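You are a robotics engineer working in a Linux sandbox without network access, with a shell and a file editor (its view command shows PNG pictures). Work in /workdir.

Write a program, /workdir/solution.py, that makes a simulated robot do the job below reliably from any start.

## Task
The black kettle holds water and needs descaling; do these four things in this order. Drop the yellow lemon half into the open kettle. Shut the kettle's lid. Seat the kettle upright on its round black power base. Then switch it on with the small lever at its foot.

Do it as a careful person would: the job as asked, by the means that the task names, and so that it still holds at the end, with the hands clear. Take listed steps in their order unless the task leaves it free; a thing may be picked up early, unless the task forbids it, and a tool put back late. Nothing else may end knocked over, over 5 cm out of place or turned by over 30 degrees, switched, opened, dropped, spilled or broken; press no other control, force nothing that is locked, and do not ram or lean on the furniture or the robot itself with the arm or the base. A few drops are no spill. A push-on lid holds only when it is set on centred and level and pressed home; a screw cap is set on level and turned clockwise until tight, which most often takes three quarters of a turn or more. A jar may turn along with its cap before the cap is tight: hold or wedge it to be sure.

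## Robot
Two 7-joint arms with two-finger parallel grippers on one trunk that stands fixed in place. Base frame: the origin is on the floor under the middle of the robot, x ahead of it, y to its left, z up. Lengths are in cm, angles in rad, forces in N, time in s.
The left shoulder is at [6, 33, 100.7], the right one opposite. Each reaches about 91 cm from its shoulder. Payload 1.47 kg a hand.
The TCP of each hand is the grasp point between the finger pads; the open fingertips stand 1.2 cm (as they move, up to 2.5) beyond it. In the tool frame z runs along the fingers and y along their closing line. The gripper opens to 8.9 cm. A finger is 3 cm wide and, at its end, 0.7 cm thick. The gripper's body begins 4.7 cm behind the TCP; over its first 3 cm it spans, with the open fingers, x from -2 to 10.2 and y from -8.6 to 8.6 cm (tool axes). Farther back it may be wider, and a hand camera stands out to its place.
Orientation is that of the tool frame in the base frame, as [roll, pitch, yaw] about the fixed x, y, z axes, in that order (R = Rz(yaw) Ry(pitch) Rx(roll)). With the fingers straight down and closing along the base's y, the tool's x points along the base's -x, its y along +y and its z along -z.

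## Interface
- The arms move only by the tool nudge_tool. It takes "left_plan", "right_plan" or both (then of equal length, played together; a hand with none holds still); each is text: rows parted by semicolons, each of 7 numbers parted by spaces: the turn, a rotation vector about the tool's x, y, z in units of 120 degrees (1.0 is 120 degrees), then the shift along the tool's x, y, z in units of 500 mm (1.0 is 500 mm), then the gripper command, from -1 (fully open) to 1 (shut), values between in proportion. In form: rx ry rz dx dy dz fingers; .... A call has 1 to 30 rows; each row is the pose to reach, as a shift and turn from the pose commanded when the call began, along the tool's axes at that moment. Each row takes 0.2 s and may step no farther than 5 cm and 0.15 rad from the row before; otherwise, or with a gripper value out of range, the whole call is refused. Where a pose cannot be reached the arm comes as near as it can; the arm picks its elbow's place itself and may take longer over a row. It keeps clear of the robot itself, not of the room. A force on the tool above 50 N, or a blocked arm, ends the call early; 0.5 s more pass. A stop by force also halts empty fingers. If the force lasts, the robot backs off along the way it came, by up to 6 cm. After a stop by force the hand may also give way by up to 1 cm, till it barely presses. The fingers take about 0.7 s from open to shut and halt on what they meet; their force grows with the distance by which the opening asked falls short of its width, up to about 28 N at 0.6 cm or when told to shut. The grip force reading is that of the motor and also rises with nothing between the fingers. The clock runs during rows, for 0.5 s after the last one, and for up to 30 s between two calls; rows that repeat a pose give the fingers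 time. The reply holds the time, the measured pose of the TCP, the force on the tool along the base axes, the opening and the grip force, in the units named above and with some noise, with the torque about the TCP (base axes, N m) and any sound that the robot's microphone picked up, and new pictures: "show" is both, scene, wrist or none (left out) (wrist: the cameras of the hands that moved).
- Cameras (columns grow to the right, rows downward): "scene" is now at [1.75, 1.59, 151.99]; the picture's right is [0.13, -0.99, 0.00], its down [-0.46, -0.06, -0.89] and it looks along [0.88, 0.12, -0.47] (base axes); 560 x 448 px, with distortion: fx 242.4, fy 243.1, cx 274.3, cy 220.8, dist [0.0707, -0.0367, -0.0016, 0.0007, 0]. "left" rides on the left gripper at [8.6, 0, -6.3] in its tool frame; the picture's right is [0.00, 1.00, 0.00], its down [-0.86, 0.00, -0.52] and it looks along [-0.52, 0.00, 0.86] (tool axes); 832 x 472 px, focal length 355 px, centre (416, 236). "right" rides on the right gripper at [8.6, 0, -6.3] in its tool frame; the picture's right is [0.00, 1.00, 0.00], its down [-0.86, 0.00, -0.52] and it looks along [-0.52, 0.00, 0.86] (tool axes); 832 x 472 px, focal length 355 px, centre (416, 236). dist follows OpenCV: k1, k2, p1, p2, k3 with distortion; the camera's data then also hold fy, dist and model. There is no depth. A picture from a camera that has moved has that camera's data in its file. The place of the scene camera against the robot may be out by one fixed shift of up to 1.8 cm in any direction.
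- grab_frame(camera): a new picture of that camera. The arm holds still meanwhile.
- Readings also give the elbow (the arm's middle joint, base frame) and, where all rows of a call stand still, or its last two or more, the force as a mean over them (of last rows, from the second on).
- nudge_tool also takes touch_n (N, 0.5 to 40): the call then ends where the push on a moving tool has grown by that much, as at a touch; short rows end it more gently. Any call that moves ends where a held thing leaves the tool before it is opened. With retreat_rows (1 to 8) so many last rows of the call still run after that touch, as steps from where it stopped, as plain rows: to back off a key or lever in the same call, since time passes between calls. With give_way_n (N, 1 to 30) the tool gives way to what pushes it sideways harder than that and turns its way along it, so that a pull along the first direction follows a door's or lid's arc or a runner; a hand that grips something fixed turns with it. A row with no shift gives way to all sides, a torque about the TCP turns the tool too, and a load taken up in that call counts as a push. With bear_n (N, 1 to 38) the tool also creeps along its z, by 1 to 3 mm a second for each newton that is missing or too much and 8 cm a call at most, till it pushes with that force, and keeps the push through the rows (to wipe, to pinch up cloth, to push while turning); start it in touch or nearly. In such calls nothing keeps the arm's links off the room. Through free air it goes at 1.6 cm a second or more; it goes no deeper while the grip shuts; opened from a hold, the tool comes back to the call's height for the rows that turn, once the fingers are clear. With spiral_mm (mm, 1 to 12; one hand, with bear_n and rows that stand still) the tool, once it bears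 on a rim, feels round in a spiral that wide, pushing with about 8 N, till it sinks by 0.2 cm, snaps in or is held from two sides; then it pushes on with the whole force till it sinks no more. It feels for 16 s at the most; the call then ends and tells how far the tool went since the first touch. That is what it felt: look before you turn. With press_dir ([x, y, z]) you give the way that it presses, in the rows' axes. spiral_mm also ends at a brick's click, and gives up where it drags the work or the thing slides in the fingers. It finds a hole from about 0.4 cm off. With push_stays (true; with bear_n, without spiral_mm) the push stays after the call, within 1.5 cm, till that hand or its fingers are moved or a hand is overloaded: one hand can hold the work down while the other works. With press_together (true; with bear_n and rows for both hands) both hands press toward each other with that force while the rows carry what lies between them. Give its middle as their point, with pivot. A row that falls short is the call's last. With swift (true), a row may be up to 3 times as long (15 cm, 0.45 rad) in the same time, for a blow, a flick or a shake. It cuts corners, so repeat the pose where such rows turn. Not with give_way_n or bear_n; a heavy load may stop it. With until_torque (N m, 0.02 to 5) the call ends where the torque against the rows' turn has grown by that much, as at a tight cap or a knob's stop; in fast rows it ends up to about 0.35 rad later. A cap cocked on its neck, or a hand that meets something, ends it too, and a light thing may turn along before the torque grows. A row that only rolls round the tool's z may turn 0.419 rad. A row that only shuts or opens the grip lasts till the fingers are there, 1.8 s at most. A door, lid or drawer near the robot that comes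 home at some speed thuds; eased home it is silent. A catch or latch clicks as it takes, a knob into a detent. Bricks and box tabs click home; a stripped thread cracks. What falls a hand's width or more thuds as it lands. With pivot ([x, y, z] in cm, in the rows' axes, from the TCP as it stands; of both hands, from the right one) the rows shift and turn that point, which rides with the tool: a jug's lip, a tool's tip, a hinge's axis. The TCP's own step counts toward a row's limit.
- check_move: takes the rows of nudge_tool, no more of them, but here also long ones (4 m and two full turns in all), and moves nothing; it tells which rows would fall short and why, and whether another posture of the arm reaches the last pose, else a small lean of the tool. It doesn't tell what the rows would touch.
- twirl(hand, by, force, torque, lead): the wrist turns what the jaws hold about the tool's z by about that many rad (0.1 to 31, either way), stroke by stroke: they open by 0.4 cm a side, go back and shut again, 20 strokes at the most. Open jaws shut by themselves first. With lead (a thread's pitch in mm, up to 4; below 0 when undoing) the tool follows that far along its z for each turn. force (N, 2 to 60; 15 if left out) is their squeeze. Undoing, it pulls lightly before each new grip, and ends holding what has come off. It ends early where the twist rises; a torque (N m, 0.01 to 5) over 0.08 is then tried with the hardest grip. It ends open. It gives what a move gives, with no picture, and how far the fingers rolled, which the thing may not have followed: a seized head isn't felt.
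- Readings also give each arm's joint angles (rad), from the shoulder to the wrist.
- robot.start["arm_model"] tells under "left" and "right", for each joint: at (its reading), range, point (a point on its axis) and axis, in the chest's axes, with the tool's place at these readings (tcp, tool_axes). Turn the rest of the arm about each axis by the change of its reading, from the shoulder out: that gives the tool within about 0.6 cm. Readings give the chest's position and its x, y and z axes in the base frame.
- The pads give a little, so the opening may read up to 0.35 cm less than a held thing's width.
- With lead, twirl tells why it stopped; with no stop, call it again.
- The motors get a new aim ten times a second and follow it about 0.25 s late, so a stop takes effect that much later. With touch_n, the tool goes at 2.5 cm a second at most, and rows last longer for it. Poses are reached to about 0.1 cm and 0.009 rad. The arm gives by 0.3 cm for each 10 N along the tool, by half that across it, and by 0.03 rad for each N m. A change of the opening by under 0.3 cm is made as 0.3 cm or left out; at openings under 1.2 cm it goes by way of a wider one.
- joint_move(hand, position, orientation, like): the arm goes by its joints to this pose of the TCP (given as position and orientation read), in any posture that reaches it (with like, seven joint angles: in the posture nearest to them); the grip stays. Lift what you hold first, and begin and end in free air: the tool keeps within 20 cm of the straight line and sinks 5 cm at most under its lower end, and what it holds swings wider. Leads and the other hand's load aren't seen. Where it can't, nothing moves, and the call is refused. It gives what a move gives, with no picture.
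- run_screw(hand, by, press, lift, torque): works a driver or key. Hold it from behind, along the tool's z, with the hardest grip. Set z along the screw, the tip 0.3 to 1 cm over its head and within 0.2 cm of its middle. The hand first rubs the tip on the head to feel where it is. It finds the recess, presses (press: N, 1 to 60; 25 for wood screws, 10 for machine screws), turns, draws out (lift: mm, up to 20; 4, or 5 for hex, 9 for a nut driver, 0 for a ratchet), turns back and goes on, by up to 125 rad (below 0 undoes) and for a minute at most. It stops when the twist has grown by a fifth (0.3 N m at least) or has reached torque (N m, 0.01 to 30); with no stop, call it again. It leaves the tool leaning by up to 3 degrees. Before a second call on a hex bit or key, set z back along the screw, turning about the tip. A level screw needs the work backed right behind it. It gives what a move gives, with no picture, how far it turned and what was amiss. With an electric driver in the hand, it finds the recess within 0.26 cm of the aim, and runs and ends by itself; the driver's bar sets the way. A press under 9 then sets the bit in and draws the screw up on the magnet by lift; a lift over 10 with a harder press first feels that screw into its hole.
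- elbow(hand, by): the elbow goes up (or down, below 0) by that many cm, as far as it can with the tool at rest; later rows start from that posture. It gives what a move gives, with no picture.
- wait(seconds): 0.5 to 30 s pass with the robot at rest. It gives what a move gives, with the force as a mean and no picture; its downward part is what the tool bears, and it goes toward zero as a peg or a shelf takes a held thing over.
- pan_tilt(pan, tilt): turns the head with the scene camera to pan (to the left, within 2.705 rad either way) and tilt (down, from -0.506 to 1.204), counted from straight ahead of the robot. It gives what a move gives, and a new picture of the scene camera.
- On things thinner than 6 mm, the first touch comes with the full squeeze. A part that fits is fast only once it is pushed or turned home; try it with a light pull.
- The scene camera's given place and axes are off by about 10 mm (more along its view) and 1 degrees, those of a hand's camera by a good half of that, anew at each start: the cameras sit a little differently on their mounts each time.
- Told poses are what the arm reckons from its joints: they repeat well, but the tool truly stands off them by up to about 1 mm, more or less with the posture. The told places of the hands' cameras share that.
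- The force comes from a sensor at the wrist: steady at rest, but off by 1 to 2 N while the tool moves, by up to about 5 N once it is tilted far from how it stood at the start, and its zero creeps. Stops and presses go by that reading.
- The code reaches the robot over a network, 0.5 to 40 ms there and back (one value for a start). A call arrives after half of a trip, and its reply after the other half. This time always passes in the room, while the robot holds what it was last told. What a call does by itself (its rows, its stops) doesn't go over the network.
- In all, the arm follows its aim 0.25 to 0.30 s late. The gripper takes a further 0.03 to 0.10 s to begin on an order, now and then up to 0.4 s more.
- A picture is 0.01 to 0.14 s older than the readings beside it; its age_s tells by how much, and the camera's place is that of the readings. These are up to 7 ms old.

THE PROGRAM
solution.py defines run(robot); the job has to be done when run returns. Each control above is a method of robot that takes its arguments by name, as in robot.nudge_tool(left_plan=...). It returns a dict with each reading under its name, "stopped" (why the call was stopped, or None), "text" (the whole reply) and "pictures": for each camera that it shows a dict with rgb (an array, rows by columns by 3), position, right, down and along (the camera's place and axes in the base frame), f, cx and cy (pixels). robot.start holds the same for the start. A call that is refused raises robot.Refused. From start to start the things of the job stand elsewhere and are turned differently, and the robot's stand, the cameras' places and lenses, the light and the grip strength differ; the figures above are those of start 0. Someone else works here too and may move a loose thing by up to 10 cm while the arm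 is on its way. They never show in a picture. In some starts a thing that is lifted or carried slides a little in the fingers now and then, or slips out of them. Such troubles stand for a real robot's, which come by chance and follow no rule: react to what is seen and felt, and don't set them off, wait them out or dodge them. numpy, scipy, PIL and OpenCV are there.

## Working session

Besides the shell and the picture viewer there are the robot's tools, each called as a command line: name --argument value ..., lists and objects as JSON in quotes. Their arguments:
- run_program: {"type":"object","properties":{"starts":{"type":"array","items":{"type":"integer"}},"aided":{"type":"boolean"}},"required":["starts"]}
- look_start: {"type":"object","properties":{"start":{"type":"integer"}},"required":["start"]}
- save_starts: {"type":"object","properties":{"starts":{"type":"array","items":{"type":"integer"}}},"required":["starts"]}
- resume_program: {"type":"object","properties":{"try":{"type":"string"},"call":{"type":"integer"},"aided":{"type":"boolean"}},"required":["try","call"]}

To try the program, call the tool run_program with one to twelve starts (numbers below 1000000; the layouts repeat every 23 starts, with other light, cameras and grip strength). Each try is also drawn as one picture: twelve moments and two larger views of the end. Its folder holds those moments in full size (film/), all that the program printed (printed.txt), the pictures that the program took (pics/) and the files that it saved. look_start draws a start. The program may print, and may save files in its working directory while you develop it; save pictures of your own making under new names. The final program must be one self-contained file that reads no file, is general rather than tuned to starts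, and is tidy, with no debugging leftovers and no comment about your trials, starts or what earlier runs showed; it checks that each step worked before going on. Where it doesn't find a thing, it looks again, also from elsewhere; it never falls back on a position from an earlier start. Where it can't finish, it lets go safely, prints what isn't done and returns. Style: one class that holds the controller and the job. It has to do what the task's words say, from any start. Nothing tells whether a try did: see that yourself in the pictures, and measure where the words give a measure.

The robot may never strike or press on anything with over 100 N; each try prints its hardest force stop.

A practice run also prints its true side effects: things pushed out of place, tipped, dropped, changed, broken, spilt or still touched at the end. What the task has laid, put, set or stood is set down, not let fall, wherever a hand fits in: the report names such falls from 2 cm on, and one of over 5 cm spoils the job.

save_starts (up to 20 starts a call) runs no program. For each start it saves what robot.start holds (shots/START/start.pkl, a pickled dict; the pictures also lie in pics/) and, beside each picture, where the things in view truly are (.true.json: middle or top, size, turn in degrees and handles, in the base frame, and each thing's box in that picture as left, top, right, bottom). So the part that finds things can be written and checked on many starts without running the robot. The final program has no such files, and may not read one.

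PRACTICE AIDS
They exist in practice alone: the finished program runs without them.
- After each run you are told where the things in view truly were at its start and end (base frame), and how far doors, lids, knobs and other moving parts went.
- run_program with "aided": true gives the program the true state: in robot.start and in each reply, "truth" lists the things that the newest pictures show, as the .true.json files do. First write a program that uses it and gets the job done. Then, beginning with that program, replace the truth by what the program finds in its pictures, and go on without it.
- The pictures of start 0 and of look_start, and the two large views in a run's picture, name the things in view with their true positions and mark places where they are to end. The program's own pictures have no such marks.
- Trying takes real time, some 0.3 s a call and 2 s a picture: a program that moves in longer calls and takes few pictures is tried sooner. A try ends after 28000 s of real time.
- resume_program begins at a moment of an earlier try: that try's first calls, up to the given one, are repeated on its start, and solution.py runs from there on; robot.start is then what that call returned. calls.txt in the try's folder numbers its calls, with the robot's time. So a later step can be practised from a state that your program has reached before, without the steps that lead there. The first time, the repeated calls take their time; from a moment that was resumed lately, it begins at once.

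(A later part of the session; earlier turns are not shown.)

```bash
cd /workdir; cat src/b_arm.py src/c_things.py src/d_see.py; sed -n 1,135p src/dd_routes.py
```

```text
# The arms: two mirrored chains of joints that turn about z, y, z, y, z, y, z.
SHOULDER = {"left": np.array([6.0, 33.0, 100.7]), "right": np.array([6.0, -33.0, 100.7])}
SIGNS = {"left": np.array([-1.0, 1, -1, 1, -1, 1, -1]), "right": np.ones(7)}
UPPER_ARM = np.array([5.25, 0.0, 29.3])
FOREARM = np.array([-7.75, 0.0, 34.25])
WRIST_TO_TCP = np.array([-7.6, 0.0, 24.68])
FLANGE = np.diag([-1.0, -1.0, 1.0])
LOWEST = np.array([-3.054, -2.024, -3.054, -0.052, -3.054, -1.658, -3.054])
HIGHEST = np.array([3.054, 2.059, 3.054, 3.159, 3.054, 3.106, 3.054])
ELBOW_STRAIGHT = 0.4
REST = np.array([-0.51, -0.58, -0.21, 2.24, 1.39, 1.53, -1.66])
RAISED = np.array([-0.02, -0.45, 0.14, 1.73, 0.58, 0.95, -0.58])
WIDE = np.array([-0.49, -0.6, 0.01, 2.03, 0.71, 1.01, -1.01])
# These postures look at this point ahead. A place to look from is such a posture, how much of the
# way the arms turn from there toward the work, and how far the head glances to the work's left.
AHEAD = np.array([72.0, 0.0, 0.0])
VANTAGES = ((REST, 1, 0.07), (RAISED, 1, -0.05), (WIDE, 0, 0.3), (REST, 1, -0.3))
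OPEN = 8.9

# Balls that fill the right arm: the joint that carries each, its place from that joint, its radius.
ARM_BALLS = np.array([
    (2, -5, 0, -8, 5.8), (2, 0, 0, 0, 5.8),
    (3, 0, -8.5, 0, 5.8), (3, -4, -8.5, 6, 5.5), (3, -7.75, -8, 12, 5.8), (3, -7.75, 0, 12.5, 5.6),
    (4, 0, 0, -15, 5), (4, 0, -4, -9, 5), (4, 0, -6.5, -4, 4.5), (4, 0, -6, 0, 4.8),
    (5, 0, 0.5, 0, 5.2), (5, -6.5, 0, -0.5, 5), (5, -7.6, 0, 5.5, 4.5)])


def chain(hand, joints):
    """Origin and axes of each of the seven joints; the last pair is the tool's pose."""
    joints = np.asarray(joints) * SIGNS[hand]
    axes = [rot_z(joints[..., 0])]
    for k in range(1, 7):
        axes.append(axes[-1] @ (rot_y if k % 2 else rot_z)(joints[..., k]))
    axes[6] = axes[6] @ FLANGE
    elbow = SHOULDER[hand] + axes[2] @ UPPER_ARM
    wrist = elbow + axes[3] @ FOREARM
    shoulder = np.broadcast_to(SHOULDER[hand], elbow.shape)
    origins = [shoulder, shoulder, elbow, elbow, wrist, wrist, wrist + axes[5] @ WRIST_TO_TCP]
    return np.stack(origins, -2), np.stack(axes, -3)


def postures(hand, point, axes):
    """Joint angles that reach a tool pose, for a sweep of the last joint."""
    last = np.linspace(-2.95, 2.95, 61)
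    sixth = axes @ FLANGE @ rot_z(-last)
    wrist = point - sixth @ WRIST_TO_TCP - SHOULDER[hand]
    upper, fore = np.linalg.norm(UPPER_ARM), np.linalg.norm(FOREARM)
    bend = ((wrist ** 2).sum(1) - upper ** 2 - fore ** 2) / (2 * upper * fore)
    elbow = np.arccos(np.clip(bend, -1, 1)) + ELBOW_STRAIGHT
    fourth, line = rot_y(elbow), unit(wrist)
    own_line = unit(UPPER_ARM + fourth @ FOREARM)
    own_hinge = np.broadcast_to([0.0, 1.0, 0.0], line.shape)
    own = np.stack([own_line, own_hinge, np.cross(own_line, own_hinge)], 1)
    # The arm swivels about the shoulder-wrist line until the fifth and sixth axes are square.
    along = (sixth[:, :, 1] * line).sum(1)
    across = sixth[:, :, 1] - along[:, None] * line
    fifth = (own @ fourth[:, :, 2:])[..., 0]
    swivel = -fifth[:, 0] * along / (fifth[:, 2] * np.linalg.norm(across, axis=1) + 1e-9)
    possible = (np.abs(bend) < 1) & (np.abs(swivel) < 1)
    found = []
    for angle in np.arccos(np.clip(swivel, -1, 1)) * [[1], [-1]]:
        normal = (np.cos(angle)[:, None] * unit(across)
                  + np.sin(angle)[:, None] * np.cross(line, unit(across)))
        third = np.stack([line, np.cross(normal, line), normal], 2) @ own
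        rest = (third @ fourth).transpose(0, 2, 1) @ sixth
        for s in (1, -1):
            found.append(np.c_[
                np.arctan2(s * third[:, 1, 2], s * third[:, 0, 2]),
                s * np.arccos(np.clip(third[:, 2, 2], -1, 1)),
                np.arctan2(s * third[:, 2, 1], -s * third[:, 2, 0]), elbow,
                np.arctan2(-rest[:, 0, 1], rest[:, 1, 1]),
                np.arctan2(-rest[:, 2, 0], rest[:, 2, 2]), last][possible])
    found = np.vstack(found) * SIGNS[hand]
    return found[((found > LOWEST) & (found < HIGHEST)).all(1)]


def track(hand, joints, point, axes):
    """The least joint motion that takes the tool to a near pose, and by how much it misses."""
    for _ in range(3):
        origins, frames = chain(hand, joints)
        hinges = np.stack([frames[:, k, :, 1 if k % 2 else 2] for k in range(7)], 1)
        hinges = hinges * SIGNS[hand][:, None]
        slope = np.concatenate([np.cross(hinges, origins[:, 6:] - origins) / 30, hinges], 2)
        miss = np.c_[(point - origins[:, 6]) / 30, np.cross(frames[:, 6], axes, axis=1).sum(2) / 2]
        square = slope.transpose(0, 2, 1) @ slope + 1e-4 * np.eye(6)
        joints = joints + (slope @ np.linalg.solve(square, miss[..., None]))[..., 0]
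    return joints, 30 * np.linalg.norm(miss, axis=1)


def stretch(hand, points, axes):
    """How near to its shoulder the wrist can be with the tool at this pose."""
    offset = points - WRIST_TO_TCP[2] * axes[..., 2] - SHOULDER[hand]
    along = (offset * axes[..., 2]).sum(-1)
    across = np.linalg.norm(offset - along[..., None] * axes[..., 2], axis=-1)
    return np.hypot(along, across + WRIST_TO_TCP[0])


def droop(hand, joints):
    """How far the elbow swings out below the hand; the arm will not keep to such a posture."""
    elbow, wrist, tool = np.moveaxis(chain(hand, joints)[0][..., 2::2, :] - SHOULDER[hand], -2, 0)
    swivel = np.arccos((unit(np.cross(wrist, elbow)) * unit(np.cross(wrist, UP))).sum(-1))
    return np.maximum(np.minimum(swivel - 0.8, (tool[..., 2] - elbow[..., 2] + 3) / 15), 0)


def shoulder_torque(hand, joints, place, weight):
    """What the shoulder bears (N m) of its elbow, wrist and hand, and of a weight at a place."""
    origins, axes = chain(hand, joints)
    places = np.concatenate([origins[..., 2::2, :], place[..., None, :]], -2) - SHOULDER[hand]
    return np.abs((places @ axes[..., 0, :, :1])[..., 0] @ [41, 30, 8, weight]) / 100


def fingertip(gap):
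    """How far the fingertips stand beyond the TCP."""
    return 2.5 - 1.3 * (gap / OPEN) ** 2.5


def sized(centres, radii):
    return np.concatenate([centres, np.broadcast_to(radii, centres[..., :1].shape)], -1)


def hand_balls(points, axes, gap):
    """Balls (x, y, z, radius) that fill the hand; the first ten are its fingers."""
    gap = np.asarray(gap, float)
    tip, half = fingertip(gap), gap / 2
    rows = [(x, side * (half + out), tip - back, radius) for side in (1, -1)
            for x, out, back, radius in ((0.8, 0.35, 0.7, 0.75), (-0.8, 0.35, 0.7, 0.75),
                                         (0, 0.5, 2.6, 1.5), (0, 1.3, 5.2, 1.7), (0, 2.6, 8, 1.7))]
    rows += [(0, side * y, z, radius) for side in (1, -1)
             for y, z, radius in ((2.6, -7.8, 3.0), (2.2, -11.5, 3.7))]
    rows += [(0, 0, -15.5, 4.5), (9.1, 0, -8, 2.4), (5.5, 0, -10.5, 1.6)]
    local = np.stack([np.stack(np.broadcast_arrays(*row, gap)[:4], -1) for row in rows], -2)
    return sized(points[..., None, :] + local[..., :3] @ np.swapaxes(axes, -1, -2), local[..., 3:])


def arm_balls(hand, joints, gap):
    """Balls that fill an arm and then its hand."""
    origins, axes = chain(hand, joints)
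    joint = ARM_BALLS[:, 0].astype(int)
    local = ARM_BALLS[:, 1:4] * [1, SIGNS[hand][0], 1]
    centres = origins[..., joint, :] + (axes[..., joint, :, :] @ local[..., None])[..., 0]
    return np.concatenate([sized(centres, ARM_BALLS[:, 4:]),
                           hand_balls(origins[..., 6, :], axes[..., 6, :, :], gap)], -2)


def clear_of(balls, posts):
    """Each ball's distance to the nearest upright cylinder (x, y, radius, bottom, top)."""
    x, y, z, radius = np.moveaxis(balls, -1, 0).astype(np.float32)
    least = np.full(x.shape, 99.0, np.float32)
    for px, py, width, bottom, top in np.asarray(posts, np.float32):
        side = np.sqrt((x - px) ** 2 + (y - py) ** 2) - width
        over = np.maximum(z - top, bottom - z)
        least = np.minimum(least, np.sqrt(np.maximum(side, 0) ** 2 + np.maximum(over, 0) ** 2))
    return least - radius


# The things, each as convex parts in its own frame.
COUNTER_TOP = 91.0
ON_COUNTER = np.array([0, 0, COUNTER_TOP, 0, 0, 0])
COUNTER_DEPTH = 62.0
SINK_BEGINS = 76.0
WORK_MIDDLE = (24.0, 27.0, 0.0)
HINGE = np.array([6.25, 0.0, 19.9])
LID_OPEN = math.radians(82)
HANDLE_LINE = [(6.5, 17.9), (9.9, 17.9), (11.5, 17.25), (12.17, 15.65), (12.6, 6.9), (11.95, 5.3),
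               (10.35, 4.35), (7.5, 3.6)]
LEVER_ANGLE = math.radians(-60)
LEVER = rot_z(LEVER_ANGLE) @ [11.3, 0.0, 2.6]
SEAT_HEIGHT = 1.65
FOOT = lathe([(7.6, 0.0)])
KETTLE_WEIGHT = 14.0
# Nearer than this to the middle of its base, a kettle stands at least partly on it.
ON_BASE = 16.5


def kettle_parts(lid_angle):
    joints = [ball((x, 0, z), 1.06) for x, z in HANDLE_LINE]
    lid = lathe([(5.6, -0.6), (5.8, 0.05), (4.05, 0.65)], centre=(-6.15, 0))
    lid[:, 0] = np.maximum(lid[:, 0], -10.0)
    knob = ball((-7.4, 0, 2.2), (1.2, 1.2, 0.6))
    return [lathe([(7.6, 0), (7.85, 0.6), (7.75, 2), (6.95, 10), (5.85, 19.3)]),
            np.vstack([box([-7.9], [-0.5, 0.5], [19.5]), box([-5.5], [-2.5, 2.5], [19.3]),
                       [-6.5, 0, 16.7]]),
            box([9.7, 12.55], [-1.23, 1.23], [2.1, 2.35]) @ rot_z(LEVER_ANGLE).T,
            *(np.vstack(pair) for pair in zip(joints, joints[1:])),
            *(part @ rot_y(lid_angle).T + HINGE for part in (lid, knob))]


KETTLE_PARTS = {"open": kettle_parts(LID_OPEN), "shut": kettle_parts(0.0)}
PARTS = {"base": [lathe([(8.85, 0), (8.95, 1.2), (8.87, 2.3)])],
         "lemon": [lathe([(2.65, 0), (2.7, 1.2), (2.27, 2.4), (1.5, 3.4), (0.3, 4.35)], count=24)],
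         "counter": [box([0, COUNTER_DEPTH], [0, 100], [0])]}
COLOUR = {"kettle": "black", "base": "black", "counter": "black", "lemon": "yellow",
          "sponge": "green", "bottle": "red"}
# Radius at the foot, radius at the top and height of each thing's bulk.
BULK = {"kettle": (7.8, 5.9, 19.3), "base": (8.9, 8.9, 2.3), "lemon": (2.8, 2.0, 3.4),
        "sponge": (4.2, 4.2, 3.2), "bottle": (2.8, 2.6, 18.0)}

# How much of a thing's outline has to lie on edges for it to count as seen, or as plainly seen.
SEEN = {"kettle": 0.6, "base": 0.55, "lemon": 0.35, "counter": 0.3}
PLAIN = 0.68
# How much each thing's outline counts for placing the cameras.
TELLING = {"kettle": 0.5, "base": 0.1, "lemon": 0.5, "counter": 0.1}

# What to keep clear of, as upright cylinders (x, y, radius, bottom, top) in the owner's frame.
FITTINGS = {"sponge": (11.8, 63, 6, 0, 3.5), "glass": (37, 60, 4, 0, 15.5),
            "bottle": (50, 60, 5, 0, 26), "plug": (61, 19.8, 2.7, 11, 19.5),
            "tap": (47, 100, 14, 0, 38), "wall": (COUNTER_DEPTH + 3000, 30, 3000, -91, 200)}
KETTLE_POSTS = [(0, 0, 7.8, 0, 5), (0, 0, 7.3, 0, 11), (0, 0, 6.7, 0, 15), (0, 0, 6.1, 0, 19.6),
                (-6.3, 0, 1.7, 17, 19.6), (7.8, 0, 1.2, 2.5, 19), (10, 0, 1.2, 3, 19),
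                (12.4, 0, 1.2, 4.5, 18), (LEVER[0], LEVER[1], 1.6, 1, 2.6)]
LID_POSTS = {"shut": [(0, 0, 5.8, 19, 20.6), (-1.2, 0, 1.3, 19, 22.8)],
             "open": [(5.2, y, 1.0, 19.6, 29.8) for y in np.linspace(-5, 5, 8)]
             + [(7.0, 0, 1.1, 26.2, 28.8)]}
POSTS = {"counter": list(FITTINGS.values()), "base": [(0, 0, 9.0, 0, 2.3)],
         "lemon": [(0, 0, 2.8, 0, 4.3)], "unseen": [(1032, 0, 1000, 0, COUNTER_TOP + 30)]}
TRUNK = [(-3, 0, 13, 0, 160), (6, 33, 8, 0, 110), (6, -33, 8, 0, 110)]
# Balls (x, y, z, radius) that fill a kettle that is carried.
KETTLE_BALLS = np.vstack([np.c_[lathe([(6.9, 1.0)], count=12), np.ones(12)],
                          [(0, 0, 8, 6.5), (0, 0, 15, 5.8), (12.3, 0, 7, 1.4), (12.3, 0, 16, 1.4),
                           (LEVER[0], LEVER[1], 2.6, 1.5), (5.5, 0, 25, 3)]])


# The cameras sit a little off their told poses; these offsets are estimated along with the things.
CAMERAS = ("scene", "left", "right")
MOUNT_PLAY = np.r_[[0.8, 0.8, 1.5] + [0.011] * 3, ([0.4, 0.4, 0.9] + [0.007] * 3) * 2]
MOUNT_TRUST = np.diag(MOUNT_PLAY ** -2)
# How far a pose may stray from its guess in a fit.
STANDING = np.diag([4, 4, 0.03, 0.3, 0.001, 0.001])
ADRIFT = np.diag([4, 4, 2, 0.3, 0.1, 0.1])
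TUMBLED = np.diag([4, 4, 0.3, 0.001, 0.4, 0.4])
# The outline of an open finger's tip as its own camera sees it, in the tool's frame.
FINGERTIP = np.array([(1.46, 5.17, -0.3), (1.46, 5.17, 1.16), (1.46, 4.6, 1.16),
                      (1.2, 4.43, 1.16), (-1.46, 4.43, 1.16), (-1.46, 4.43, -1.8)])
Fit = namedtuple("Fit", "pose support trust pull")


def prepared(picture):
    """A picture with one channel for each colour; a thing is higher in its own than around it."""
    red, green, blue = cv2.split(cv2.GaussianBlur(picture["rgb"].astype(np.float32), (0, 0), 0.9))
    total = red + green + blue + 45
    view = dict(picture, axes=np.c_[picture["right"], picture["down"], picture["along"]])
    view["black"] = -np.log(total)
    yellow = np.minimum(red, green) - blue - np.abs(red - green) / 2
    view["yellow"] = 3 * np.maximum(yellow, 0) / total
    view["pale yellow"] = 0.7 * np.tanh(view["yellow"] / 0.3)
    view["green"] = 5 * np.maximum(green - np.maximum(red, blue), 0) / total
    view["red"] = 2 * np.maximum(red - 1.3 * np.maximum(green, blue), 0) / total
    return view


def project(view, mount, points):
    """Pixels of base-frame points, for a camera that is off its told pose by mount."""
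    seen = ((points - view["position"]) @ view["axes"] - mount[:3]) @ rot(mount[3:])
    depth = np.maximum(seen[..., 2], 1.0)
    x, y = seen[..., 0] / depth, seen[..., 1] / depth
    if "dist" in view:
        k1, k2, p1, p2, k3 = view["dist"][:5]
        r = np.minimum(x * x + y * y, 2.2)
        radial = 1 + r * (k1 + r * (k2 + r * k3))
        x, y = (x * radial + 2 * p1 * x * y + p2 * (r + 2 * x * x),
                y * radial + 2 * p2 * x * y + p1 * (r + 2 * y * y))
    return np.stack([view["cx"] + view["f"] * x, view["cy"] + view.get("fy", view["f"]) * y], -1)


def sample(image, pixels, outside=0.0):
    return ndimage.map_coordinates(image, [pixels[..., 1], pixels[..., 0]], order=1, cval=outside)


def paint(mask, pixels, value=1.0):
    hull = cv2.convexHull(np.round(np.clip(pixels, -5000, 5000)).astype(np.int32))
    cv2.fillConvexPoly(mask, hull, value)


def pixels_per_cm(view, point):
    return view["f"] / max((point - view["position"]) @ view["axes"][:, 2], 5.0)


def outline(view, mount, pose, parts, hidden):
    """Visible points on the outline of convex parts, in their own frame, with outward normals."""
    covered = hidden.copy()
    spacing = np.clip(0.6 * pixels_per_cm(view, pose[:3]), 3.0, 5.0)
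    points, pixels, normals = [], [], []
    for part in parts:
        flat = np.clip(project(view, mount, placed(pose, part)), -5000, 5000)
        paint(covered, flat)
        ring = cv2.convexHull(flat.astype(np.float32), returnPoints=False)[:, 0]
        ring = np.r_[ring, ring[0]]
        sides = np.diff(flat[ring], axis=0)
        ends = np.cumsum(np.linalg.norm(sides, axis=1) + 1e-9)
        places = np.arange(0, ends[-1], spacing)
        side = np.searchsorted(ends, places)
        share = ((ends[side] - places) / (np.linalg.norm(sides[side], axis=1) + 1e-9))[:, None]
        points.append(part[ring[side]] * share + part[ring[side + 1]] * (1 - share))
        pixels.append(flat[ring[side]] * share + flat[ring[side + 1]] * (1 - share))
        normals.append(unit(sides[side, ::-1] * [1, -1]))
    points, pixels, normals = np.vstack(points), np.vstack(pixels), np.vstack(normals)
    visible = (sample(covered, pixels + 2.5 * normals, 1.0) + sample(hidden, pixels, 1.0)) == 0
    return points[visible], normals[visible]


def edge(image, pixels, normals):
    """How steeply the image falls along the normals, where it does not change across them."""
    across = normals[..., ::-1] * [1, -1]
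    fall = sample(image, pixels - normals) - sample(image, pixels + normals)
    skew = sample(image, pixels - across) - sample(image, pixels + across)
    fall = fall * fall ** 2 / (fall ** 2 + 4 * skew ** 2 + 1e-9)
    return np.maximum(fall, -0.5 * fall)


def sureness(fall):
    return fall ** 2 / (fall ** 2 + 0.07 ** 2)


def nearest_edges(image, pixels, normals, reach):
    """Offset along each normal to its best edge within reach (pixels), and how sure that is."""
    steps = np.linspace(-reach, reach, int(4 * reach) + 1)
    fall = edge(image, pixels[:, None] + steps[:, None] * normals[:, None], normals[:, None])
    middle = fall[:, 1:-1]
    peaks = (middle >= fall[:, :-2]) & (middle >= fall[:, 2:])
    score = peaks * np.sqrt(middle) * np.exp(-(steps[1:-1] / reach) ** 2)
    best = score.argmax(1) + 1
    before, peak, after = (fall[np.arange(len(best)), best + k] for k in (-1, 0, 1))
    nudge = np.clip((after - before) / (4 * peak - 2 * before - 2 * after + 1e-9), -0.5, 0.5)
    return steps[best] + nudge * (steps[1] - steps[0]), sureness(peak) * (score.max(1) > 0)


def best_shift(image, pixels, normals, reach):
    """The shift in the picture, within reach (pixels), that lays most of an outline on edges."""
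    thin = slice(None, None, 1 + len(pixels) // 90)
    steps = np.linspace(-reach, reach, 2 * min(int(reach / 1.4) + 1, 18) + 1)
    shifts = np.stack(np.meshgrid(steps, steps), -1).reshape(-1, 1, 2)
    score = sureness(edge(image, pixels[thin] + shifts, normals[thin])).mean(1)
    score *= 1 - 0.15 * (shifts[:, 0] ** 2).sum(1) / reach ** 2
    return shifts[score.argmax(), 0], score.max()


def camera_offset(view, point, axes):
    """How sure a hand's camera is of its open fingertips, and the shift of it that suits them."""
    corners = np.stack([FINGERTIP, FINGERTIP[::-1] * [1, -1, 1]])
    counts = np.array([[7, 4, 0, 10, 8], [8, 10, 0, 4, 7]])
    own = np.vstack([np.linspace(a, b, 2 * count + 1)[1::2] for finger, row in zip(corners, counts)
                     for a, b, count in zip(finger, finger[1:], row)])
    sides = np.repeat(np.diff(corners, axis=1).reshape(-1, 3), counts.ravel(), 0)
    found = []
    for depth in np.linspace(-2.2, 2.2, 23):
        pixels, beside = (project(view, np.r_[0, 0, depth, 0, 0, 0], point + each @ axes.T)
                          for each in (own, own + 0.01 * sides))
        normals = unit(beside - pixels)[:, ::-1] * [-1, 1]
        shift, score = best_shift(view["black"], pixels, normals, 38)
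        distance = (point - view["position"]) @ view["axes"][:, 2] - depth
        found.append((score, *-shift * distance / view["f"], depth))
    return max(found)[0], np.array(max(found)[1:])


def pinched(lever):
    """How far a held thing may stray: it swings about the fingers, and slides mainly downward."""
    swings = np.eye(3)[[2, 0, 1]]
    play = np.diag([0.25, 0.25, 0.8, 0.05, 0.05, 0.05])
    play[:3, 3:] = 0.05 * np.cross(swings, lever).T
    return play


def on_rind(place, heading):
    """The pose of a lemon half that has rolled over and lies with its cut face aslant."""
    along, across, _ = rot_z(heading).T
    return np.r_[place[:3] - along + 3.3 * UP, 0, 2.34 * across[:2]]


def propped(place, base):
    """The pose of a kettle that has come down on the rim of its base, or leans on it."""
    away = unit(place[:3] - base[:3])
    lean = 0.2 * (np.linalg.norm(place[:2] - base[:2]) > 11)
    return np.r_[place[:3] + 2 * UP - 10 * lean * away, 0, lean * np.cross(UP, away)[:2]]


def aloft(place):
    return place[..., 2] > COUNTER_TOP + 0.5


def leeway(pose):
    if np.hypot(*pose[4:]) > 1:
        return TUMBLED
    return ADRIFT if aloft(pose) else STANDING


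def differ(name, pose, other):
    """Whether two poses of a thing are farther apart than pictures err."""
    turned = name == "kettle" and abs(wrap(pose[3] - other[3])) > 0.15
    return turned or np.linalg.norm(pose[:2] - other[:2]) > 2.5


def slopes(function, values, step=1e-3):
    here = function(values)
    return np.stack([(function(values + d) - here) / step for d in step * np.eye(len(values))], -1)


# A route is a row of tool poses for one piece of the job: a gate that is clear of everything, an
# entry close to the thing, the pose in touch with it, and what follows. Its free choices come from
# draws between 0 and 1, so that many variants can be built and rated at once.
Stop = namedtuple("Stop", "point axes gap touch", defaults=[False])
Route = namedtuple("Route", "thing stops cost path", defaults=[None])
Plan = namedtuple("Plan", "cost hand builder draw joints")
Hold = namedtuple("Hold", "hand offset axes")
CHOICES = 8
FORBIDDEN = 100.0
LEMON_WIDTH = 5.3
LEMON_GRIP = 3.7
LEMON_FREE = 7.5
# The spot of the pads, in the tool's frame, that takes the lemon: 0.75 inside their lowest corner.
LEMON_SPOT = np.array([-0.75, 0.0, 1.4])
CARRY_HEIGHT = 4.2
PLOUGH_HEIGHT = 2.55
SHIFT_HEIGHT = 1.1
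YAWS = np.linspace(-np.pi, np.pi, 24, endpoint=False)


def spread(draws, *ranges):
    return [low + (high - low) * draws[:, k] for k, (low, high) in enumerate(ranges)]


def vectors(x, y, z):
    return np.stack(np.broadcast_arrays(x, y, z), -1)


def shortfall(value, least, plenty):
    """A cost that is 0 with plenty and 1 at the least, and forbids anything less."""
    share = np.maximum(plenty - value, 0) / (plenty - least)
    return np.where(share > 1, FORBIDDEN + 3 * share, share ** 2)


def inside_counter(scene, points):
    """How far points lie inside the edges of the free counter top."""
    x, y, _ = np.moveaxis((points - scene["counter"][:3]) @ axes_of(scene["counter"]), -1, 0)
    return np.minimum(np.minimum(x, y), SINK_BEGINS - y)


def take_route(scene, hand, draws):
    """Takes the lemon as low as the counter allows, where its sides are upright, and raises it."""
    lemon = np.r_[placed(scene["lemon"], 0.6 * UP)[:2], COUNTER_TOP]
    swing, pitch, rise, back = spread(draws, (-1.7, 1.7), (0.2, 1.5), (8, 20), (0, 16))
    azimuth = bearing(lemon - SHOULDER[hand]) + swing
    axes = aim(azimuth, pitch)
    ahead = rot_z(azimuth)[..., 0]
    height = 0.15 + 0.75 * (np.cos(pitch) + np.sin(pitch))
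    grasp = lemon + height[:, None] * UP - axes @ LEMON_SPOT
    raised = grasp + rise[:, None] * UP - back[:, None] * ahead
    stops = [Stop(grasp - 13 * axes[..., 2] + 6 * UP, axes, OPEN),
             Stop(grasp - 7 * axes[..., 2], axes, OPEN), Stop(grasp, axes, OPEN, True),
             Stop(grasp + 2 * UP, axes, LEMON_WIDTH, True), Stop(raised, axes, LEMON_WIDTH)]
    off_counter = np.maximum(12 - inside_counter(scene, raised), 0)
    on_cut_face = (axes[..., 1] @ axes_of(scene["lemon"])[:, 2]) ** 2
    return Route("lemon", stops, (pitch - 0.9) ** 2 + 0.1 * off_counter + 8 * on_cut_face)


def drop_route(scene, hand, draws):
    """Holds the lemon over the kettle's mouth, as low as the open lid lets it."""
    kettle = scene["kettle"]
    swing, pitch, back, extra = spread(draws, (-2.0, 2.0), (0.1, 1.5), (0, 8), (-4, 10))
    extra = np.maximum(extra, 0)
    axes = aim(bearing(kettle[:3] - SHOULDER[hand]) + swing, pitch)
    lowest = placed(kettle, [-0.8, 0, 21.8]) - axes @ LEMON_SPOT
    stops = [Stop(lowest + 14 * UP - back[:, None] * axes[..., 2], axes, LEMON_WIDTH),
             Stop(lowest + (6 + 0.6 * extra[:, None]) * UP, axes, LEMON_FREE),
             Stop(lowest + extra[:, None] * UP, axes, LEMON_FREE)]
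    return Route("kettle", stops, (pitch - 0.85) ** 2 + 0.5 * extra)


def lid_route(scene, hand, draws):
    """Tips the lid over with the shut fingers, from behind."""
    kettle = scene["kettle"]
    swing, pitch, side = spread(draws, (-1.8, 1.8), (0.15, 1.4), (-3.8, 3.8))
    axes = aim(bearing(kettle[:3] - SHOULDER[hand]) + swing, pitch)
    behind, ahead = (placed(kettle, vectors(x, side, 27.6)) - 1.8 * axes[..., 2] for x in (11, 2))
    stops = [Stop(behind - 5 * axes[..., 2] + 8 * UP, axes, 0.0), Stop(behind, axes, 0.0),
             Stop(ahead, axes, 0.0, True), Stop(ahead + 8 * UP, axes, 0.0)]
    # The fingers should point at the lid's back or along it, not reach over its edge.
    over = np.maximum(axes[..., 2] @ axes_of(kettle)[:, 0], 0)
    return Route("kettle", stops, 0.1 * side ** 2 + 4 * over ** 2)


def lever_route(scene, hand, draws):
    """Presses the lever with the lowest corner of the shut fingers."""
    kettle = scene["kettle"]
    swing, pitch = spread(draws, (-1.7, 1.7), (0.35, 1.3))
    lever = placed(kettle, LEVER)
    axes = aim(bearing(lever - SHOULDER[hand]) + swing, pitch)
    touch = lever - 2.5 * axes[..., 2] + 1.4 * axes[..., 0]
    outward = rot_z(kettle[3] + LEVER_ANGLE)[:, 0]
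    stops = [Stop(touch - 9 * axes[..., 2] + 5 * UP + 3 * outward, axes, 0.0),
             Stop(touch + 2.5 * UP, axes, 0.0), Stop(touch - 0.6 * UP, axes, 0.0, True)]
    return Route("kettle", stops, (pitch - 0.7) ** 2)


def handle_hold(side, share, _):
    """The handle lies aslant between the fingers, which jams it against the kettle's weight."""
    axes = aim(side * np.pi / 2, 0.05 + 0.35 * share, side * 0.6)
    return [12.45, 0, 12] + 0.6 * axes[..., 2], axes, 7.4


def tow_hold(_, share, __):
    """The handle's upper bend is pinched from behind, to slide the kettle over the counter."""
    return np.array([10.3, 0, 17.4]), aim(np.pi, 0.1 + 1.1 * share), 5.0


def rim_hold(side, share, place):
    """The rim of the open kettle is pinched, to slide it over the counter."""
    angle = np.sign(place) * (1.1 + np.abs(place))
    axes = aim(angle + side * np.pi / 2, 0.7 + 0.85 * share)
    return rot_z(angle) @ [5.75, 0, 18.6], axes, 3.5


def kettle_route(scene, draws, hold, waypoints, cost):
    """Grips the kettle, takes it through waypoints (place, height, turn), lets go and backs out."""
    kettle = scene["kettle"]
    side, share, place = spread(draws, (-1, 1), (0, 1), (-1, 1))
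    point, axes, gap = hold(np.where(side < 0, -1, 1), share, place)

    def stop(origin, frame, back=0):
        held, tool = origin + (frame @ point[..., None])[..., 0], frame @ axes
        return Stop(held - back * tool[..., 2], tool, gap, not back)

    each = np.zeros(len(draws))
    path = [(vectors(at[..., 0], at[..., 1], COUNTER_TOP + height + each), kettle[3] + turn + each)
            for at, height, turn in [(kettle, waypoints[0][1], 0), *waypoints]]
    goal, now, then = path[-1][0], axes_of(kettle), rot_z(path[-1][1])
    stops = [stop(kettle[:3] + 7 * UP, now, 12), stop(kettle[:3], now, 7), stop(kettle[:3], now),
             *(stop(origin, rot_z(yaw)) for origin, yaw in path),
             stop(goal, then, 7), stop(goal + 7 * UP, then, 12)]
    return Route("kettle", stops, cost, path)
```

```bash
cd /workdir; cat src/e_job_see.py src/f_job_plan.py
```

```text
    # ---------------------------------------------------------------- seeing

    def snap(self, camera):
        """A new picture, with a mask of where the robot itself is in it."""
        view = prepared(self.call("grab_frame", camera=camera)["pictures"][camera])
        view["mount"] = 6 * CAMERAS.index(camera) + np.arange(6)
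        view["robot"] = np.zeros(view["black"].shape, np.float32)
        circle = lathe([(1.0, 0.0)], count=12)[:, :2]
        for hand in HANDS:
            for *centre, radius in arm_balls(hand, self.joints(hand), self.gap(hand)):
                ray = np.array(centre) - view["position"]
                if ray @ view["axes"][:, 2] > radius + 1:
                    side = unit(np.cross(ray, view["axes"][:, 1]))
                    rim = centre + (1.1 * radius + 0.4) * circle @ [side, unit(np.cross(ray, side))]
                    paint(view["robot"], self.pixels(view, rim))
        return view

    def pixels(self, view, points):
        return project(view, self.mounts[view["mount"]], points)

    def parts(self, name):
        return KETTLE_PARTS[self.lid] if name == "kettle" else PARTS[name]

    def hidden(self, view, name):
        """Where the robot or another black thing hides a thing or blends with it."""
        mask = view["robot"].copy()
        for other in ("kettle", "base"):
            if other != name and other in self.poses and (other, name) != ("base", "lemon"):
                for part in self.parts(other):
                    paint(mask, self.pixels(view, placed(self.poses[other], part)))
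        return mask

    def focus(self):
        """The middle of the work; until the counter is found, where the head looked at first."""
        if "counter" in self.poses:
            return placed(self.poses["counter"], WORK_MIDDLE)
        return rot_z(self.robot.start["head pan, tilt"][0]) @ AHEAD

    def sweep(self, name, views):
        """The places on the counter where a thing's bulk stands out most from what is round it."""
        foot, head, height = BULK[name]
        places = np.stack(np.meshgrid(np.arange(25, 130, 1.25), np.arange(-60, 80, 1.25),
                                      [COUNTER_TOP]), -1) @ rot_z(-bearing(self.focus()))
        near = np.linspace(-1.3, 1.3, 7)
        up = np.linspace(0.1, 0.9, 1 + int(height / 4))
        angles = np.r_[near, near + np.pi, 0 * up + np.pi / 2, 0 * up - np.pi / 2]
        shares = np.r_[0 * near, 0 * near + 1, up, up]
        score = 0
        for view in views:
            toward = view["position"] - places
            around = np.arctan2(toward[..., 1], toward[..., 0]) + angles
            outward = np.stack([np.cos(around), np.sin(around), 0 * around], -1)
            rim = (places + outward * (foot + (head - foot) * shares)[:, None]
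                   + (height * shares)[:, None] * UP)
            inner, outer = (self.pixels(view, rim + outward * way) for way in (-1.3, 1.5))
            image, hidden = view[COLOUR[name]], self.hidden(view, name)
            clear = sample(hidden, inner, 1.0) + sample(hidden, outer, 1.0) == 0
            contrast = np.tanh((sample(image, inner) - sample(image, outer)) / 0.3)
            score = score + (clear * contrast).sum(-1) / (clear.sum(-1) + 0.3 * len(angles))
        peaks = (score == ndimage.maximum_filter(score, 7)) & (score > 0.45)
        return [np.r_[place, 0, 0, 0] for place in places[peaks, 0][np.argsort(-score[peaks])[:3]]]

    def headings(self, pose, views):
        """The two turns of a kettle at this place that suit the pictures best."""
        poses = np.array([np.r_[pose[:3], yaw, pose[4:]] for yaw in YAWS])
        score = np.zeros(len(poses))
        for view in views:
            hidden = self.hidden(view, "kettle")
            for k, turned in enumerate(poses):
                points, normals = outline(view, self.mounts[view["mount"]], turned,
                                          self.parts("kettle"), hidden)
                if len(points) > 10:
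                    reach = 2.2 * pixels_per_cm(view, pose[:3])
                    pixels = self.pixels(view, placed(turned, points))
                    score[k] += best_shift(view["black"], pixels, normals, reach)[1]
        score *= (score >= np.roll(score, 1)) & (score >= np.roll(score, -1))
        return poses[np.argsort(-score)[:2]]

    def fit(self, name, masks, pose, play):
        """Draws a thing's outline onto the edges of all views, and the cameras' mounts with it."""
        parts, colour = self.parts(name), "pale yellow" if play is TUMBLED else COLOUR[name]
        start = np.r_[self.mounts, pose]
        guess = start.copy()
        prior = block_diag(self.mount_trust, np.linalg.inv(play @ play.T))
        for search, reach in ((3.0, 4), (1.2, 4), (0, 5), (0, 4), (0, 3), (0, 2)):
            trust, pull, votes = prior.copy(), prior @ (start - guess), []
            for view, hidden in zip(self.views, masks):
                own = np.r_[view["mount"], -6:0]
                points, normals = outline(view, guess[own[:6]], guess[-6:], parts, hidden)
                if len(points) < 8:
                    continue

                def shown(values):
                    return project(view, values[:6], placed(values[6:], points))

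                image, pixels = view[colour], shown(guess[own])
                scale = min(pixels_per_cm(view, placed(guess[-6:], points.mean(0))), 10.0)
                shift = np.zeros(2)
                if search:
                    shift = best_shift(image, pixels, normals, search * scale)[0]
                offsets, sure = nearest_edges(image, pixels + shift, normals, reach)
                noise = max(0.7, 0.1 * scale)
                sure = sure / (1 + (offsets / (2 * noise)) ** 4)
                votes.append(sure)
                weights = 0.2 * sure * sure.mean() ** 2 / noise ** 2
                slope = (slopes(shown, guess[own]) * normals[..., None]).sum(1)
                trust[np.ix_(own, own)] += slope.T @ (slope * weights[:, None])
                pull[own] += slope.T @ (weights * (offsets + normals @ shift))
            guess += np.linalg.solve(trust, pull)
        supports = sorted((sure.sum() / (len(sure) + 4) for sure in votes), reverse=True) + [0, 0]
        trust = np.linalg.inv(np.linalg.inv(trust)[:-6, :-6])
        return Fit(guess[-6:], 0.7 * supports[0] + 0.3 * supports[1], trust - self.mount_trust,
                   trust @ guess[:-6] - self.mount_trust @ self.mounts)

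    def adopt(self, sight, trust, pull):
        """Keeps what a sight tells of the cameras' mounts, in place of an earlier one like it."""
        self.sights[sight] = trust, pull
        trusts, pulls = zip(*self.sights.values())
        self.mount_trust = MOUNT_TRUST + sum(trusts)
        self.mounts = np.linalg.solve(self.mount_trust, sum(pulls))

    def calibrate(self, hand, view):
        """Places a hand's camera by the clearest sight of its own open fingertips."""
        point, axes = self.tool(hand)
        score, offset = camera_offset(view, point, axes)
        if score > self.fingers_seen[hand]:
            self.fingers_seen[hand] = score
            slope = np.zeros((3, len(self.mounts)))
            tip = (point - view["position"]) @ view["axes"]
            slope[:, view["mount"]] = np.c_[np.eye(3), np.cross(np.eye(3), tip).T]
            weighted = slope.T / (np.array([0.07, 0.07, 0.15]) * (1 if score > 0.53 else 3)) ** 2
            self.adopt(hand, weighted @ slope, weighted @ offset)

    def guesses(self, name):
        """Poses to begin a fit from, when a thing is not where it was last seen."""
        views = self.views
        if name == "counter":
            own = np.array([FITTINGS[mark][:2] + (0,) for mark in ("sponge", "bottle")])
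            poses = []
            for sponge, bottle in product(self.sweep("sponge", views), self.sweep("bottle", views)):
                if abs(np.linalg.norm(bottle - sponge) - np.linalg.norm(own[1] - own[0])) < 5:
                    yaw = bearing(bottle - sponge) - bearing(own[1] - own[0])
                    corner = (sponge + bottle)[:3] / 2 - rot_z(yaw) @ own.mean(0)
                    poses.append(np.r_[corner, yaw, 0, 0])
            return poses
        places = self.sweep(name, views)
        if name == "kettle":
            places, base = places[:2], self.poses.get("base")
            places += [propped(place, base) for place in places
                       if base is not None and np.linalg.norm(place[:2] - base[:2]) < ON_BASE + 2]
            return [pose for place in places for pose in self.headings(place, views)]
        if name == "lemon" and self.lemon_way:
            return places + [on_rind(place, yaw) for place in places[:2] for yaw in YAWS[::3]]
        return places

    def find(self, name):
        """Updates a thing's pose from the last pictures; tells whether they show it."""
        last, held, fits = self.poses.get(name), name == "kettle" and self.hold, []
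        apart = self.apart("kettle", "base")
        # The kettle can hide much of the base, whose earlier place is then the better guess.
        screened = name == "base" and (self.hold or apart < ON_BASE)
        if screened and self.hold and apart < 14:
            return False
        fit = partial(self.fit, name, [self.hidden(view, name) for view in self.views])
        if held:
            fits.append(fit(last, pinched(last[:3] - self.tool(self.hold.hand)[0])))
        elif name == "kettle" and apart < ON_BASE:
            fits.append(fit(last, ADRIFT))
        elif name == "lemon" and last is not None:
            fits.append(fit(last, leeway(last)))
        elif last is not None:
            fits.append(fit(last * [1, 1, 0, 1, 0, 0] + ON_COUNTER, STANDING))
        if not fits or fits[0].support < (SEEN[name] if held else PLAIN):
            fits += [fit(pose, leeway(pose)) for pose in self.guesses(name)]

        def merit(each):
            return each.support + 0.08 * (last is not None and not differ(name, each.pose, last))

        best = max(fits, key=merit, default=None)
        if not best or merit(best) < SEEN[name]:
            return False
        if screened and best.support < PLAIN and not differ(name, best.pose, last):
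            return True
        self.poses[name] = best.pose
        vantage = np.round([view["position"] / 6 for view in self.views]).astype(int).tobytes()
        self.adopt((name, vantage), TELLING[name] * best.trust, TELLING[name] * best.pull)
        return True

    def apart(self, one, other):
        if one in self.poses and other in self.poses:
            return np.linalg.norm(self.poses[one][:2] - self.poses[other][:2])
        return np.inf

    def lid_standing(self):
        """How well the last pictures show an open lid above the kettle, from 0 to 1."""
        pose, votes = self.poses["kettle"], [np.zeros(5)]
        for view in self.views:
            points, normals = outline(view, self.mounts[view["mount"]], pose, KETTLE_PARTS["open"],
                                      view["robot"])
            high = points[:, 2] > 23.5
            pixels = self.pixels(view, placed(pose, points[high]))
            votes.append(nearest_edges(view["black"], pixels, normals[high], 2)[1])
        return np.concatenate(votes).mean()

    def look(self, *names):
        """Takes a picture with each camera and places the things anew; returns those not seen."""
        self.views = [self.snap(camera) for camera in CAMERAS]
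        for hand, view in zip(HANDS, self.views[1:]):
            if self.gap(hand) > OPEN - 0.15 and self.fingers_seen[hand] < 0.62:
                self.calibrate(hand, view)
        if self.hold:
            self.follow_hand()
        known = set(self.poses)
        wanted = [name for name in SEEN if name in names or name in known - {"counter"}]
        # A thing seen for the first time corrects the cameras' mounts, so all are fitted again.
        for _ in range(2):
            missing = [name for name in wanted if not self.find(name) and name in names]
            if set(self.poses) == known:
                break
        if self.hold:
            self.note_hold(self.hold.hand)
        return missing

    def note_hold(self, hand):
        """Notes how the kettle sits in a hand."""
        (point, axes), kettle = self.tool(hand), self.poses["kettle"]
        self.hold = Hold(hand, (kettle[:3] - point) @ axes, axes.T @ axes_of(kettle))

    def follow_hand(self):
        point, axes = self.tool(self.hold.hand)
        self.poses["kettle"] = pose_of(point + axes @ self.hold.offset, axes @ self.hold.axes)

    def survey(self, *names):
        """Looks with the arms out of the way, from several places if need be; tells what lacks."""
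        self.rest = {hand: self.lookout(hand, REST, 1) for hand in HANDS}
        for posture, share, glance in VANTAGES:
            for hand in HANDS:
                self.travel(hand, self.lookout(hand, posture, share))
                if hand != self.lemon_hand():
                    self.grip(hand, OPEN)
            self.call("pan_tilt", pan=float(bearing(self.focus())) + glance, tilt=0.65)
            missing = self.look(*names)
            if "kettle" in names and "kettle" not in missing:
                self.lid = "open" if self.lid_standing() > 0.35 else "shut"
            names = missing
            if not names:
                break
        return names

    def lemon_shows_inside(self):
        """Whether the last pictures show a yellow spot through the kettle's mouth."""
        mouth = placed(self.poses["kettle"], lathe([(5.0, 19.3)]))
        for view in self.views:
            mask = np.zeros_like(view["robot"])
            paint(mask, self.pixels(view, mouth))
            blur = 0.4 * pixels_per_cm(view, self.poses["kettle"][:3])
            red, green, blue = cv2.GaussianBlur(np.float32(view["rgb"]), (0, 0), blur)[mask > 0].T
            yellow = (np.minimum(red, green) - blue) / (red + green + blue + 8)
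            if len(yellow) > 50 and yellow.max() - np.median(yellow) > 0.12:
                return True
        return False

    def lamp_glow(self):
        """By how much the lever's brightest spot outshines a ring round it in the last pictures."""
        steps = np.linspace(-0.9, 0.9, 13)
        spots = placed(self.poses["kettle"], box(steps, steps, [-0.4, -0.9]) + LEVER)
        rings = spots[:, None] + lathe([(0.95, 0)], count=10)
        glow = 0.0
        for view in self.views:
            blue = cv2.GaussianBlur(view["rgb"][..., 2].astype(np.float32), (0, 0), 0.7)
            around = np.sort(sample(blue, self.pixels(view, rings), 255.0))[:, -3]
            glow = max(glow, (sample(blue, self.pixels(view, spots)) - around).max())
        return glow

    # ---------------------------------------------------------------- planning

    def rooms(self, hand, balls, frames, other_joints=None):
        """Each ball's distance to each thing, to the counter top and to the rest of the robot."""
        other_joints = self.rest[OTHER[hand]] if other_joints is None else other_joints
        other = arm_balls(OTHER[hand], other_joints, OPEN)[1::2]
        robot = TRUNK + [(x, y, r + 2, z - r - 2, z + r + 2) for x, y, z, r in other]
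        rooms = {"robot": clear_of(balls, robot),
                 "top": balls[..., 2] - balls[..., 3] - COUNTER_TOP}
        if not {"kettle", "counter"} <= set(self.poses):
            frames = dict(frames, unseen=(np.zeros(3), rot_z(bearing(self.focus()))))
        for name, (origin, axes) in frames.items():
            own = sized((balls[..., :3] - origin[..., None, :]) @ axes, balls[..., 3:])
            rooms[name] = clear_of(own, POSTS.get(name) or KETTLE_POSTS + LID_POSTS[self.lid])
        return rooms

    def lookout(self, hand, posture, share):
        """A posture turned about the shoulder toward the work, as far as there is room."""
        turn = wrap(bearing(self.focus() - SHOULDER[hand]) - bearing(AHEAD - SHOULDER[hand]))
        aside = np.linspace(-0.8, 0.8, 17)
        options = posture + np.outer(share * turn + aside, SIGNS[hand] * np.eye(7)[0])
        rooms = self.rooms(hand, arm_balls(hand, options, OPEN), frames_of(self.poses))
        room = np.min([each.min(1) for each in rooms.values()], 0)
        return options[np.argmin(np.abs(aside) + 0.3 * np.maximum(2.5 - room, 0))]

    def hand_cost(self, hand, route, scene):
        """Rates the variants of a route by what the hand and its load meet on the way."""
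        points, axes, gaps, touch, marks = steps_of(route.stops)
        frames = frames_of(scene)
        cost = route.cost + 2 * shortfall(-stretch(hand, points, axes).max(1), -64.3, -52)
        if route.path:
            held = np.clip(np.arange(len(gaps)), marks[2], marks[-3])
            turn = axes[:, held] @ np.swapaxes(axes[:, marks[2], None], 2, 3)
            offset = frames["kettle"][0] - points[:, marks[2], None]
            origin = points[:, held] + (turn @ offset[..., None])[..., 0]
            frames["kettle"] = origin, turn @ frames["kettle"][1]
            lifted = (each[:, marks[3]:marks[-4] + 1] for each in frames["kettle"])
            cost = cost + self.load_cost(hand, scene, *lifted)
        for name, room in self.rooms(hand, hand_balls(points, axes, gaps), frames).items():
            if name in ("top", route.thing):
                room[:, touch, :10] = 99
            cost = cost + 2 * shortfall(room.min((1, 2)), 0.2, 2.5)
        return cost, points, axes, frames

    def load_cost(self, hand, scene, origins, axes):
        """Rates the way of a carried kettle; it may stay as close to things as it begins."""
        centres = origins[..., None, :] + KETTLE_BALLS[:, :3] @ np.swapaxes(axes, -1, -2)
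        others = frames_of({name: pose for name, pose in scene.items() if name != "kettle"})
        rooms = self.rooms(hand, sized(centres, KETTLE_BALLS[:, 3:]), others)
        cost = 0.3 * np.maximum(6 - inside_counter(scene, origins).min(1), 0)
        for name in set(rooms) - {"top"}:
            room = rooms[name].min(2)
            cost = cost + 2 * shortfall(room.min(1) + np.maximum(0.8 - room[:, 0], 0), 0.2, 1.4)
        return cost

    def arm_cost(self, hand, joints, points, axes, frames):
        """Rates postures to begin routes from by how the arm fares along them."""
        path, miss = [joints], 0
        for k in range(1, points.shape[1]):
            joints, off = track(hand, joints, points[:, k], axes[:, k])
            path.append(joints)
            miss = np.maximum(miss, off)
        path = np.stack(path, 1)
        cost = (shortfall(np.minimum(path - LOWEST, HIGHEST - path).min((1, 2)), 0.12, 0.5)
                + shortfall(path[..., 3].min(1), 0.6, 1.3)
                + shortfall(path[..., 1].min(1), -0.95, -0.6)
                + shortfall(-np.abs(np.diff(path, axis=1)).max((1, 2)), -0.55, -0.2)
                + shortfall(-miss, -0.2, -0.1)
                + 0.12 * np.linalg.norm(path[:, 0] - self.rest[hand], axis=1)
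                + 8 * droop(hand, path[:, 0]))
        kettle = frames["kettle"][0]
        if kettle.ndim > 1:
            torque = shoulder_torque(hand, path, kettle, KETTLE_WEIGHT) * aloft(kettle)
            cost = cost + 2 * shortfall(-torque.max(1), -46.5, -41)
        balls = arm_balls(hand, path, OPEN)[..., :len(ARM_BALLS), :]
        for room in self.rooms(hand, balls, frames).values():
            cost = cost + 2 * shortfall(room.min((1, 2)), 1.0, 5.0)
        return cost

    def plan(self, builder, hand):
        """The best variant of a route for a hand; it cannot be done if its cost is FORBIDDEN."""
        best = Plan(np.inf, hand, builder, None, None)
        draws = self.random.random((500, CHOICES))
        for scatter in (0.15, 0.08, 0.04, 0.02, 0.0):
            route = builder(self.poses, hand, draws)
            cost, points, axes, frames = self.hand_cost(hand, route, self.poses)
            order = np.argsort(cost + 8 * scatter * self.random.random(len(cost)))[:20]
            starts = [(k, joints) for k in order if cost[k] < FORBIDDEN
                      for joints in self.openings(hand, points[k, 0], axes[k, 0])]
            if starts:
                own, joints = map(np.array, zip(*starts))
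                if route.path:
                    frames["kettle"] = [each[own] for each in frames["kettle"]]
                total = cost[own] + self.arm_cost(hand, joints, points[own], axes[own], frames)
                first = total.argmin()
                if total[first] < best.cost:
                    best = Plan(total[first], hand, builder, draws[own[first], None], joints[first])
                order = list(dict.fromkeys(own[np.argsort(total)]))
            parents = draws[self.random.choice(order[:6], 160)]
            draws = np.clip(parents + self.random.normal(0, scatter, parents.shape), 0, 1)
            if best.cost >= FORBIDDEN:
                draws = np.vstack([draws, self.random.random((300, CHOICES))])
        return best

    def openings(self, hand, point, axes):
        """A few postures that reach a gate with the elbow up and not leaning far back."""
        found = postures(hand, point, axes)
        found = found[(found[:, 1] > -0.8) & (found[:, 1] < 1.75) & (np.abs(found[:, 0]) < 2.2)]
        return self.random.permutation(found)[:16]

    def best_plan(self, *builders):
        return min((self.plan(builder, hand) for builder in builders for hand in HANDS),
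                   key=lambda plan: plan.cost)

    def seating_plan(self, slant=None):
        """The best way to seat the kettle, with regard to the press on its lever that follows."""
        costs, draws = [], self.random.random((80, CHOICES))
        seat = self.poses["base"][:3] + SEAT_HEIGHT * UP
        for yaw in YAWS:
            scene = dict(self.poses, kettle=np.r_[seat, yaw, 0, 0])
            costs.append(min(self.hand_cost(hand, lever_route(scene, hand, draws), scene)[0].min()
                             for hand in HANDS))
        costs = np.where(np.array(costs) < FORBIDDEN, costs, 10 * FORBIDDEN)
        return self.best_plan(partial(seat_route, costs, slant))

    def way_cost(self, hand, ways):
        """Rates ways through postures; one may stay as close to things as it begins."""
        balls = arm_balls(hand, ways, self.gap(hand))
        rooms = self.rooms(hand, balls, frames_of(self.poses), self.joints(OTHER[hand]))
        room = np.min([each.min(2) for each in rooms.values()], 0)
        cost = (np.linalg.norm(np.diff(ways, axis=1), axis=2).sum(1)
                + 8 * (np.maximum(1 - room / 7, 0) ** 2).mean(1) + 30 * droop(hand, ways).mean(1)
                + 20 * np.maximum(np.minimum(room[:, 0], 2.0) - room.min(1), 0)
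                + FORBIDDEN * (room.min(1) < np.minimum(room[:, 0], 1.0) - 0.5))
        if hand == self.lemon_hand():
            inside = inside_counter(self.poses, balls[..., len(ARM_BALLS), :3])
            cost += 0.2 * np.maximum(3 - inside, 0).mean(1)
        return cost

    def legs(self, hand, goal):
        """Postures a short leg apart on the clearest of many ways to a goal, each by one corner."""
        start, shares = self.joints(hand), np.linspace(0, 1, 13)[:, None]
        middle = (start + goal) / 2
        reach, rise = self.random.random((2, 200, 1))
        detours = rise * (RAISED - middle) + self.random.normal(0, 0.4, (200, 7))
        corners = middle + reach ** 2 * detours
        for scatter in (0.3, 0.2, 0.1, 0.0):
            corners = np.clip(corners, LOWEST + 0.2, HIGHEST - 0.2)
            corners[:, [1, 3]] = np.maximum(corners[:, [1, 3]], [-0.7, 0.7])
            cost = self.way_cost(hand, np.concatenate(
                [start + shares * (corners[:, None] - start),
                 corners[:, None] + shares[1:] * (goal - corners[:, None])], 1))
            best = corners[np.argsort(cost)[:4]]
            corners = np.vstack([best, self.random.normal(np.repeat(best, 20, 0), scatter)])
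        legs = []
        for a, b in ((start, best[0]), (best[0], goal)):
            count = math.ceil(np.abs(b - a).max() / 0.65 + 1e-6)
            legs += [a + (b - a) * k / count for k in range(1, count + 1)]
        return legs if cost.min() < FORBIDDEN else []
```

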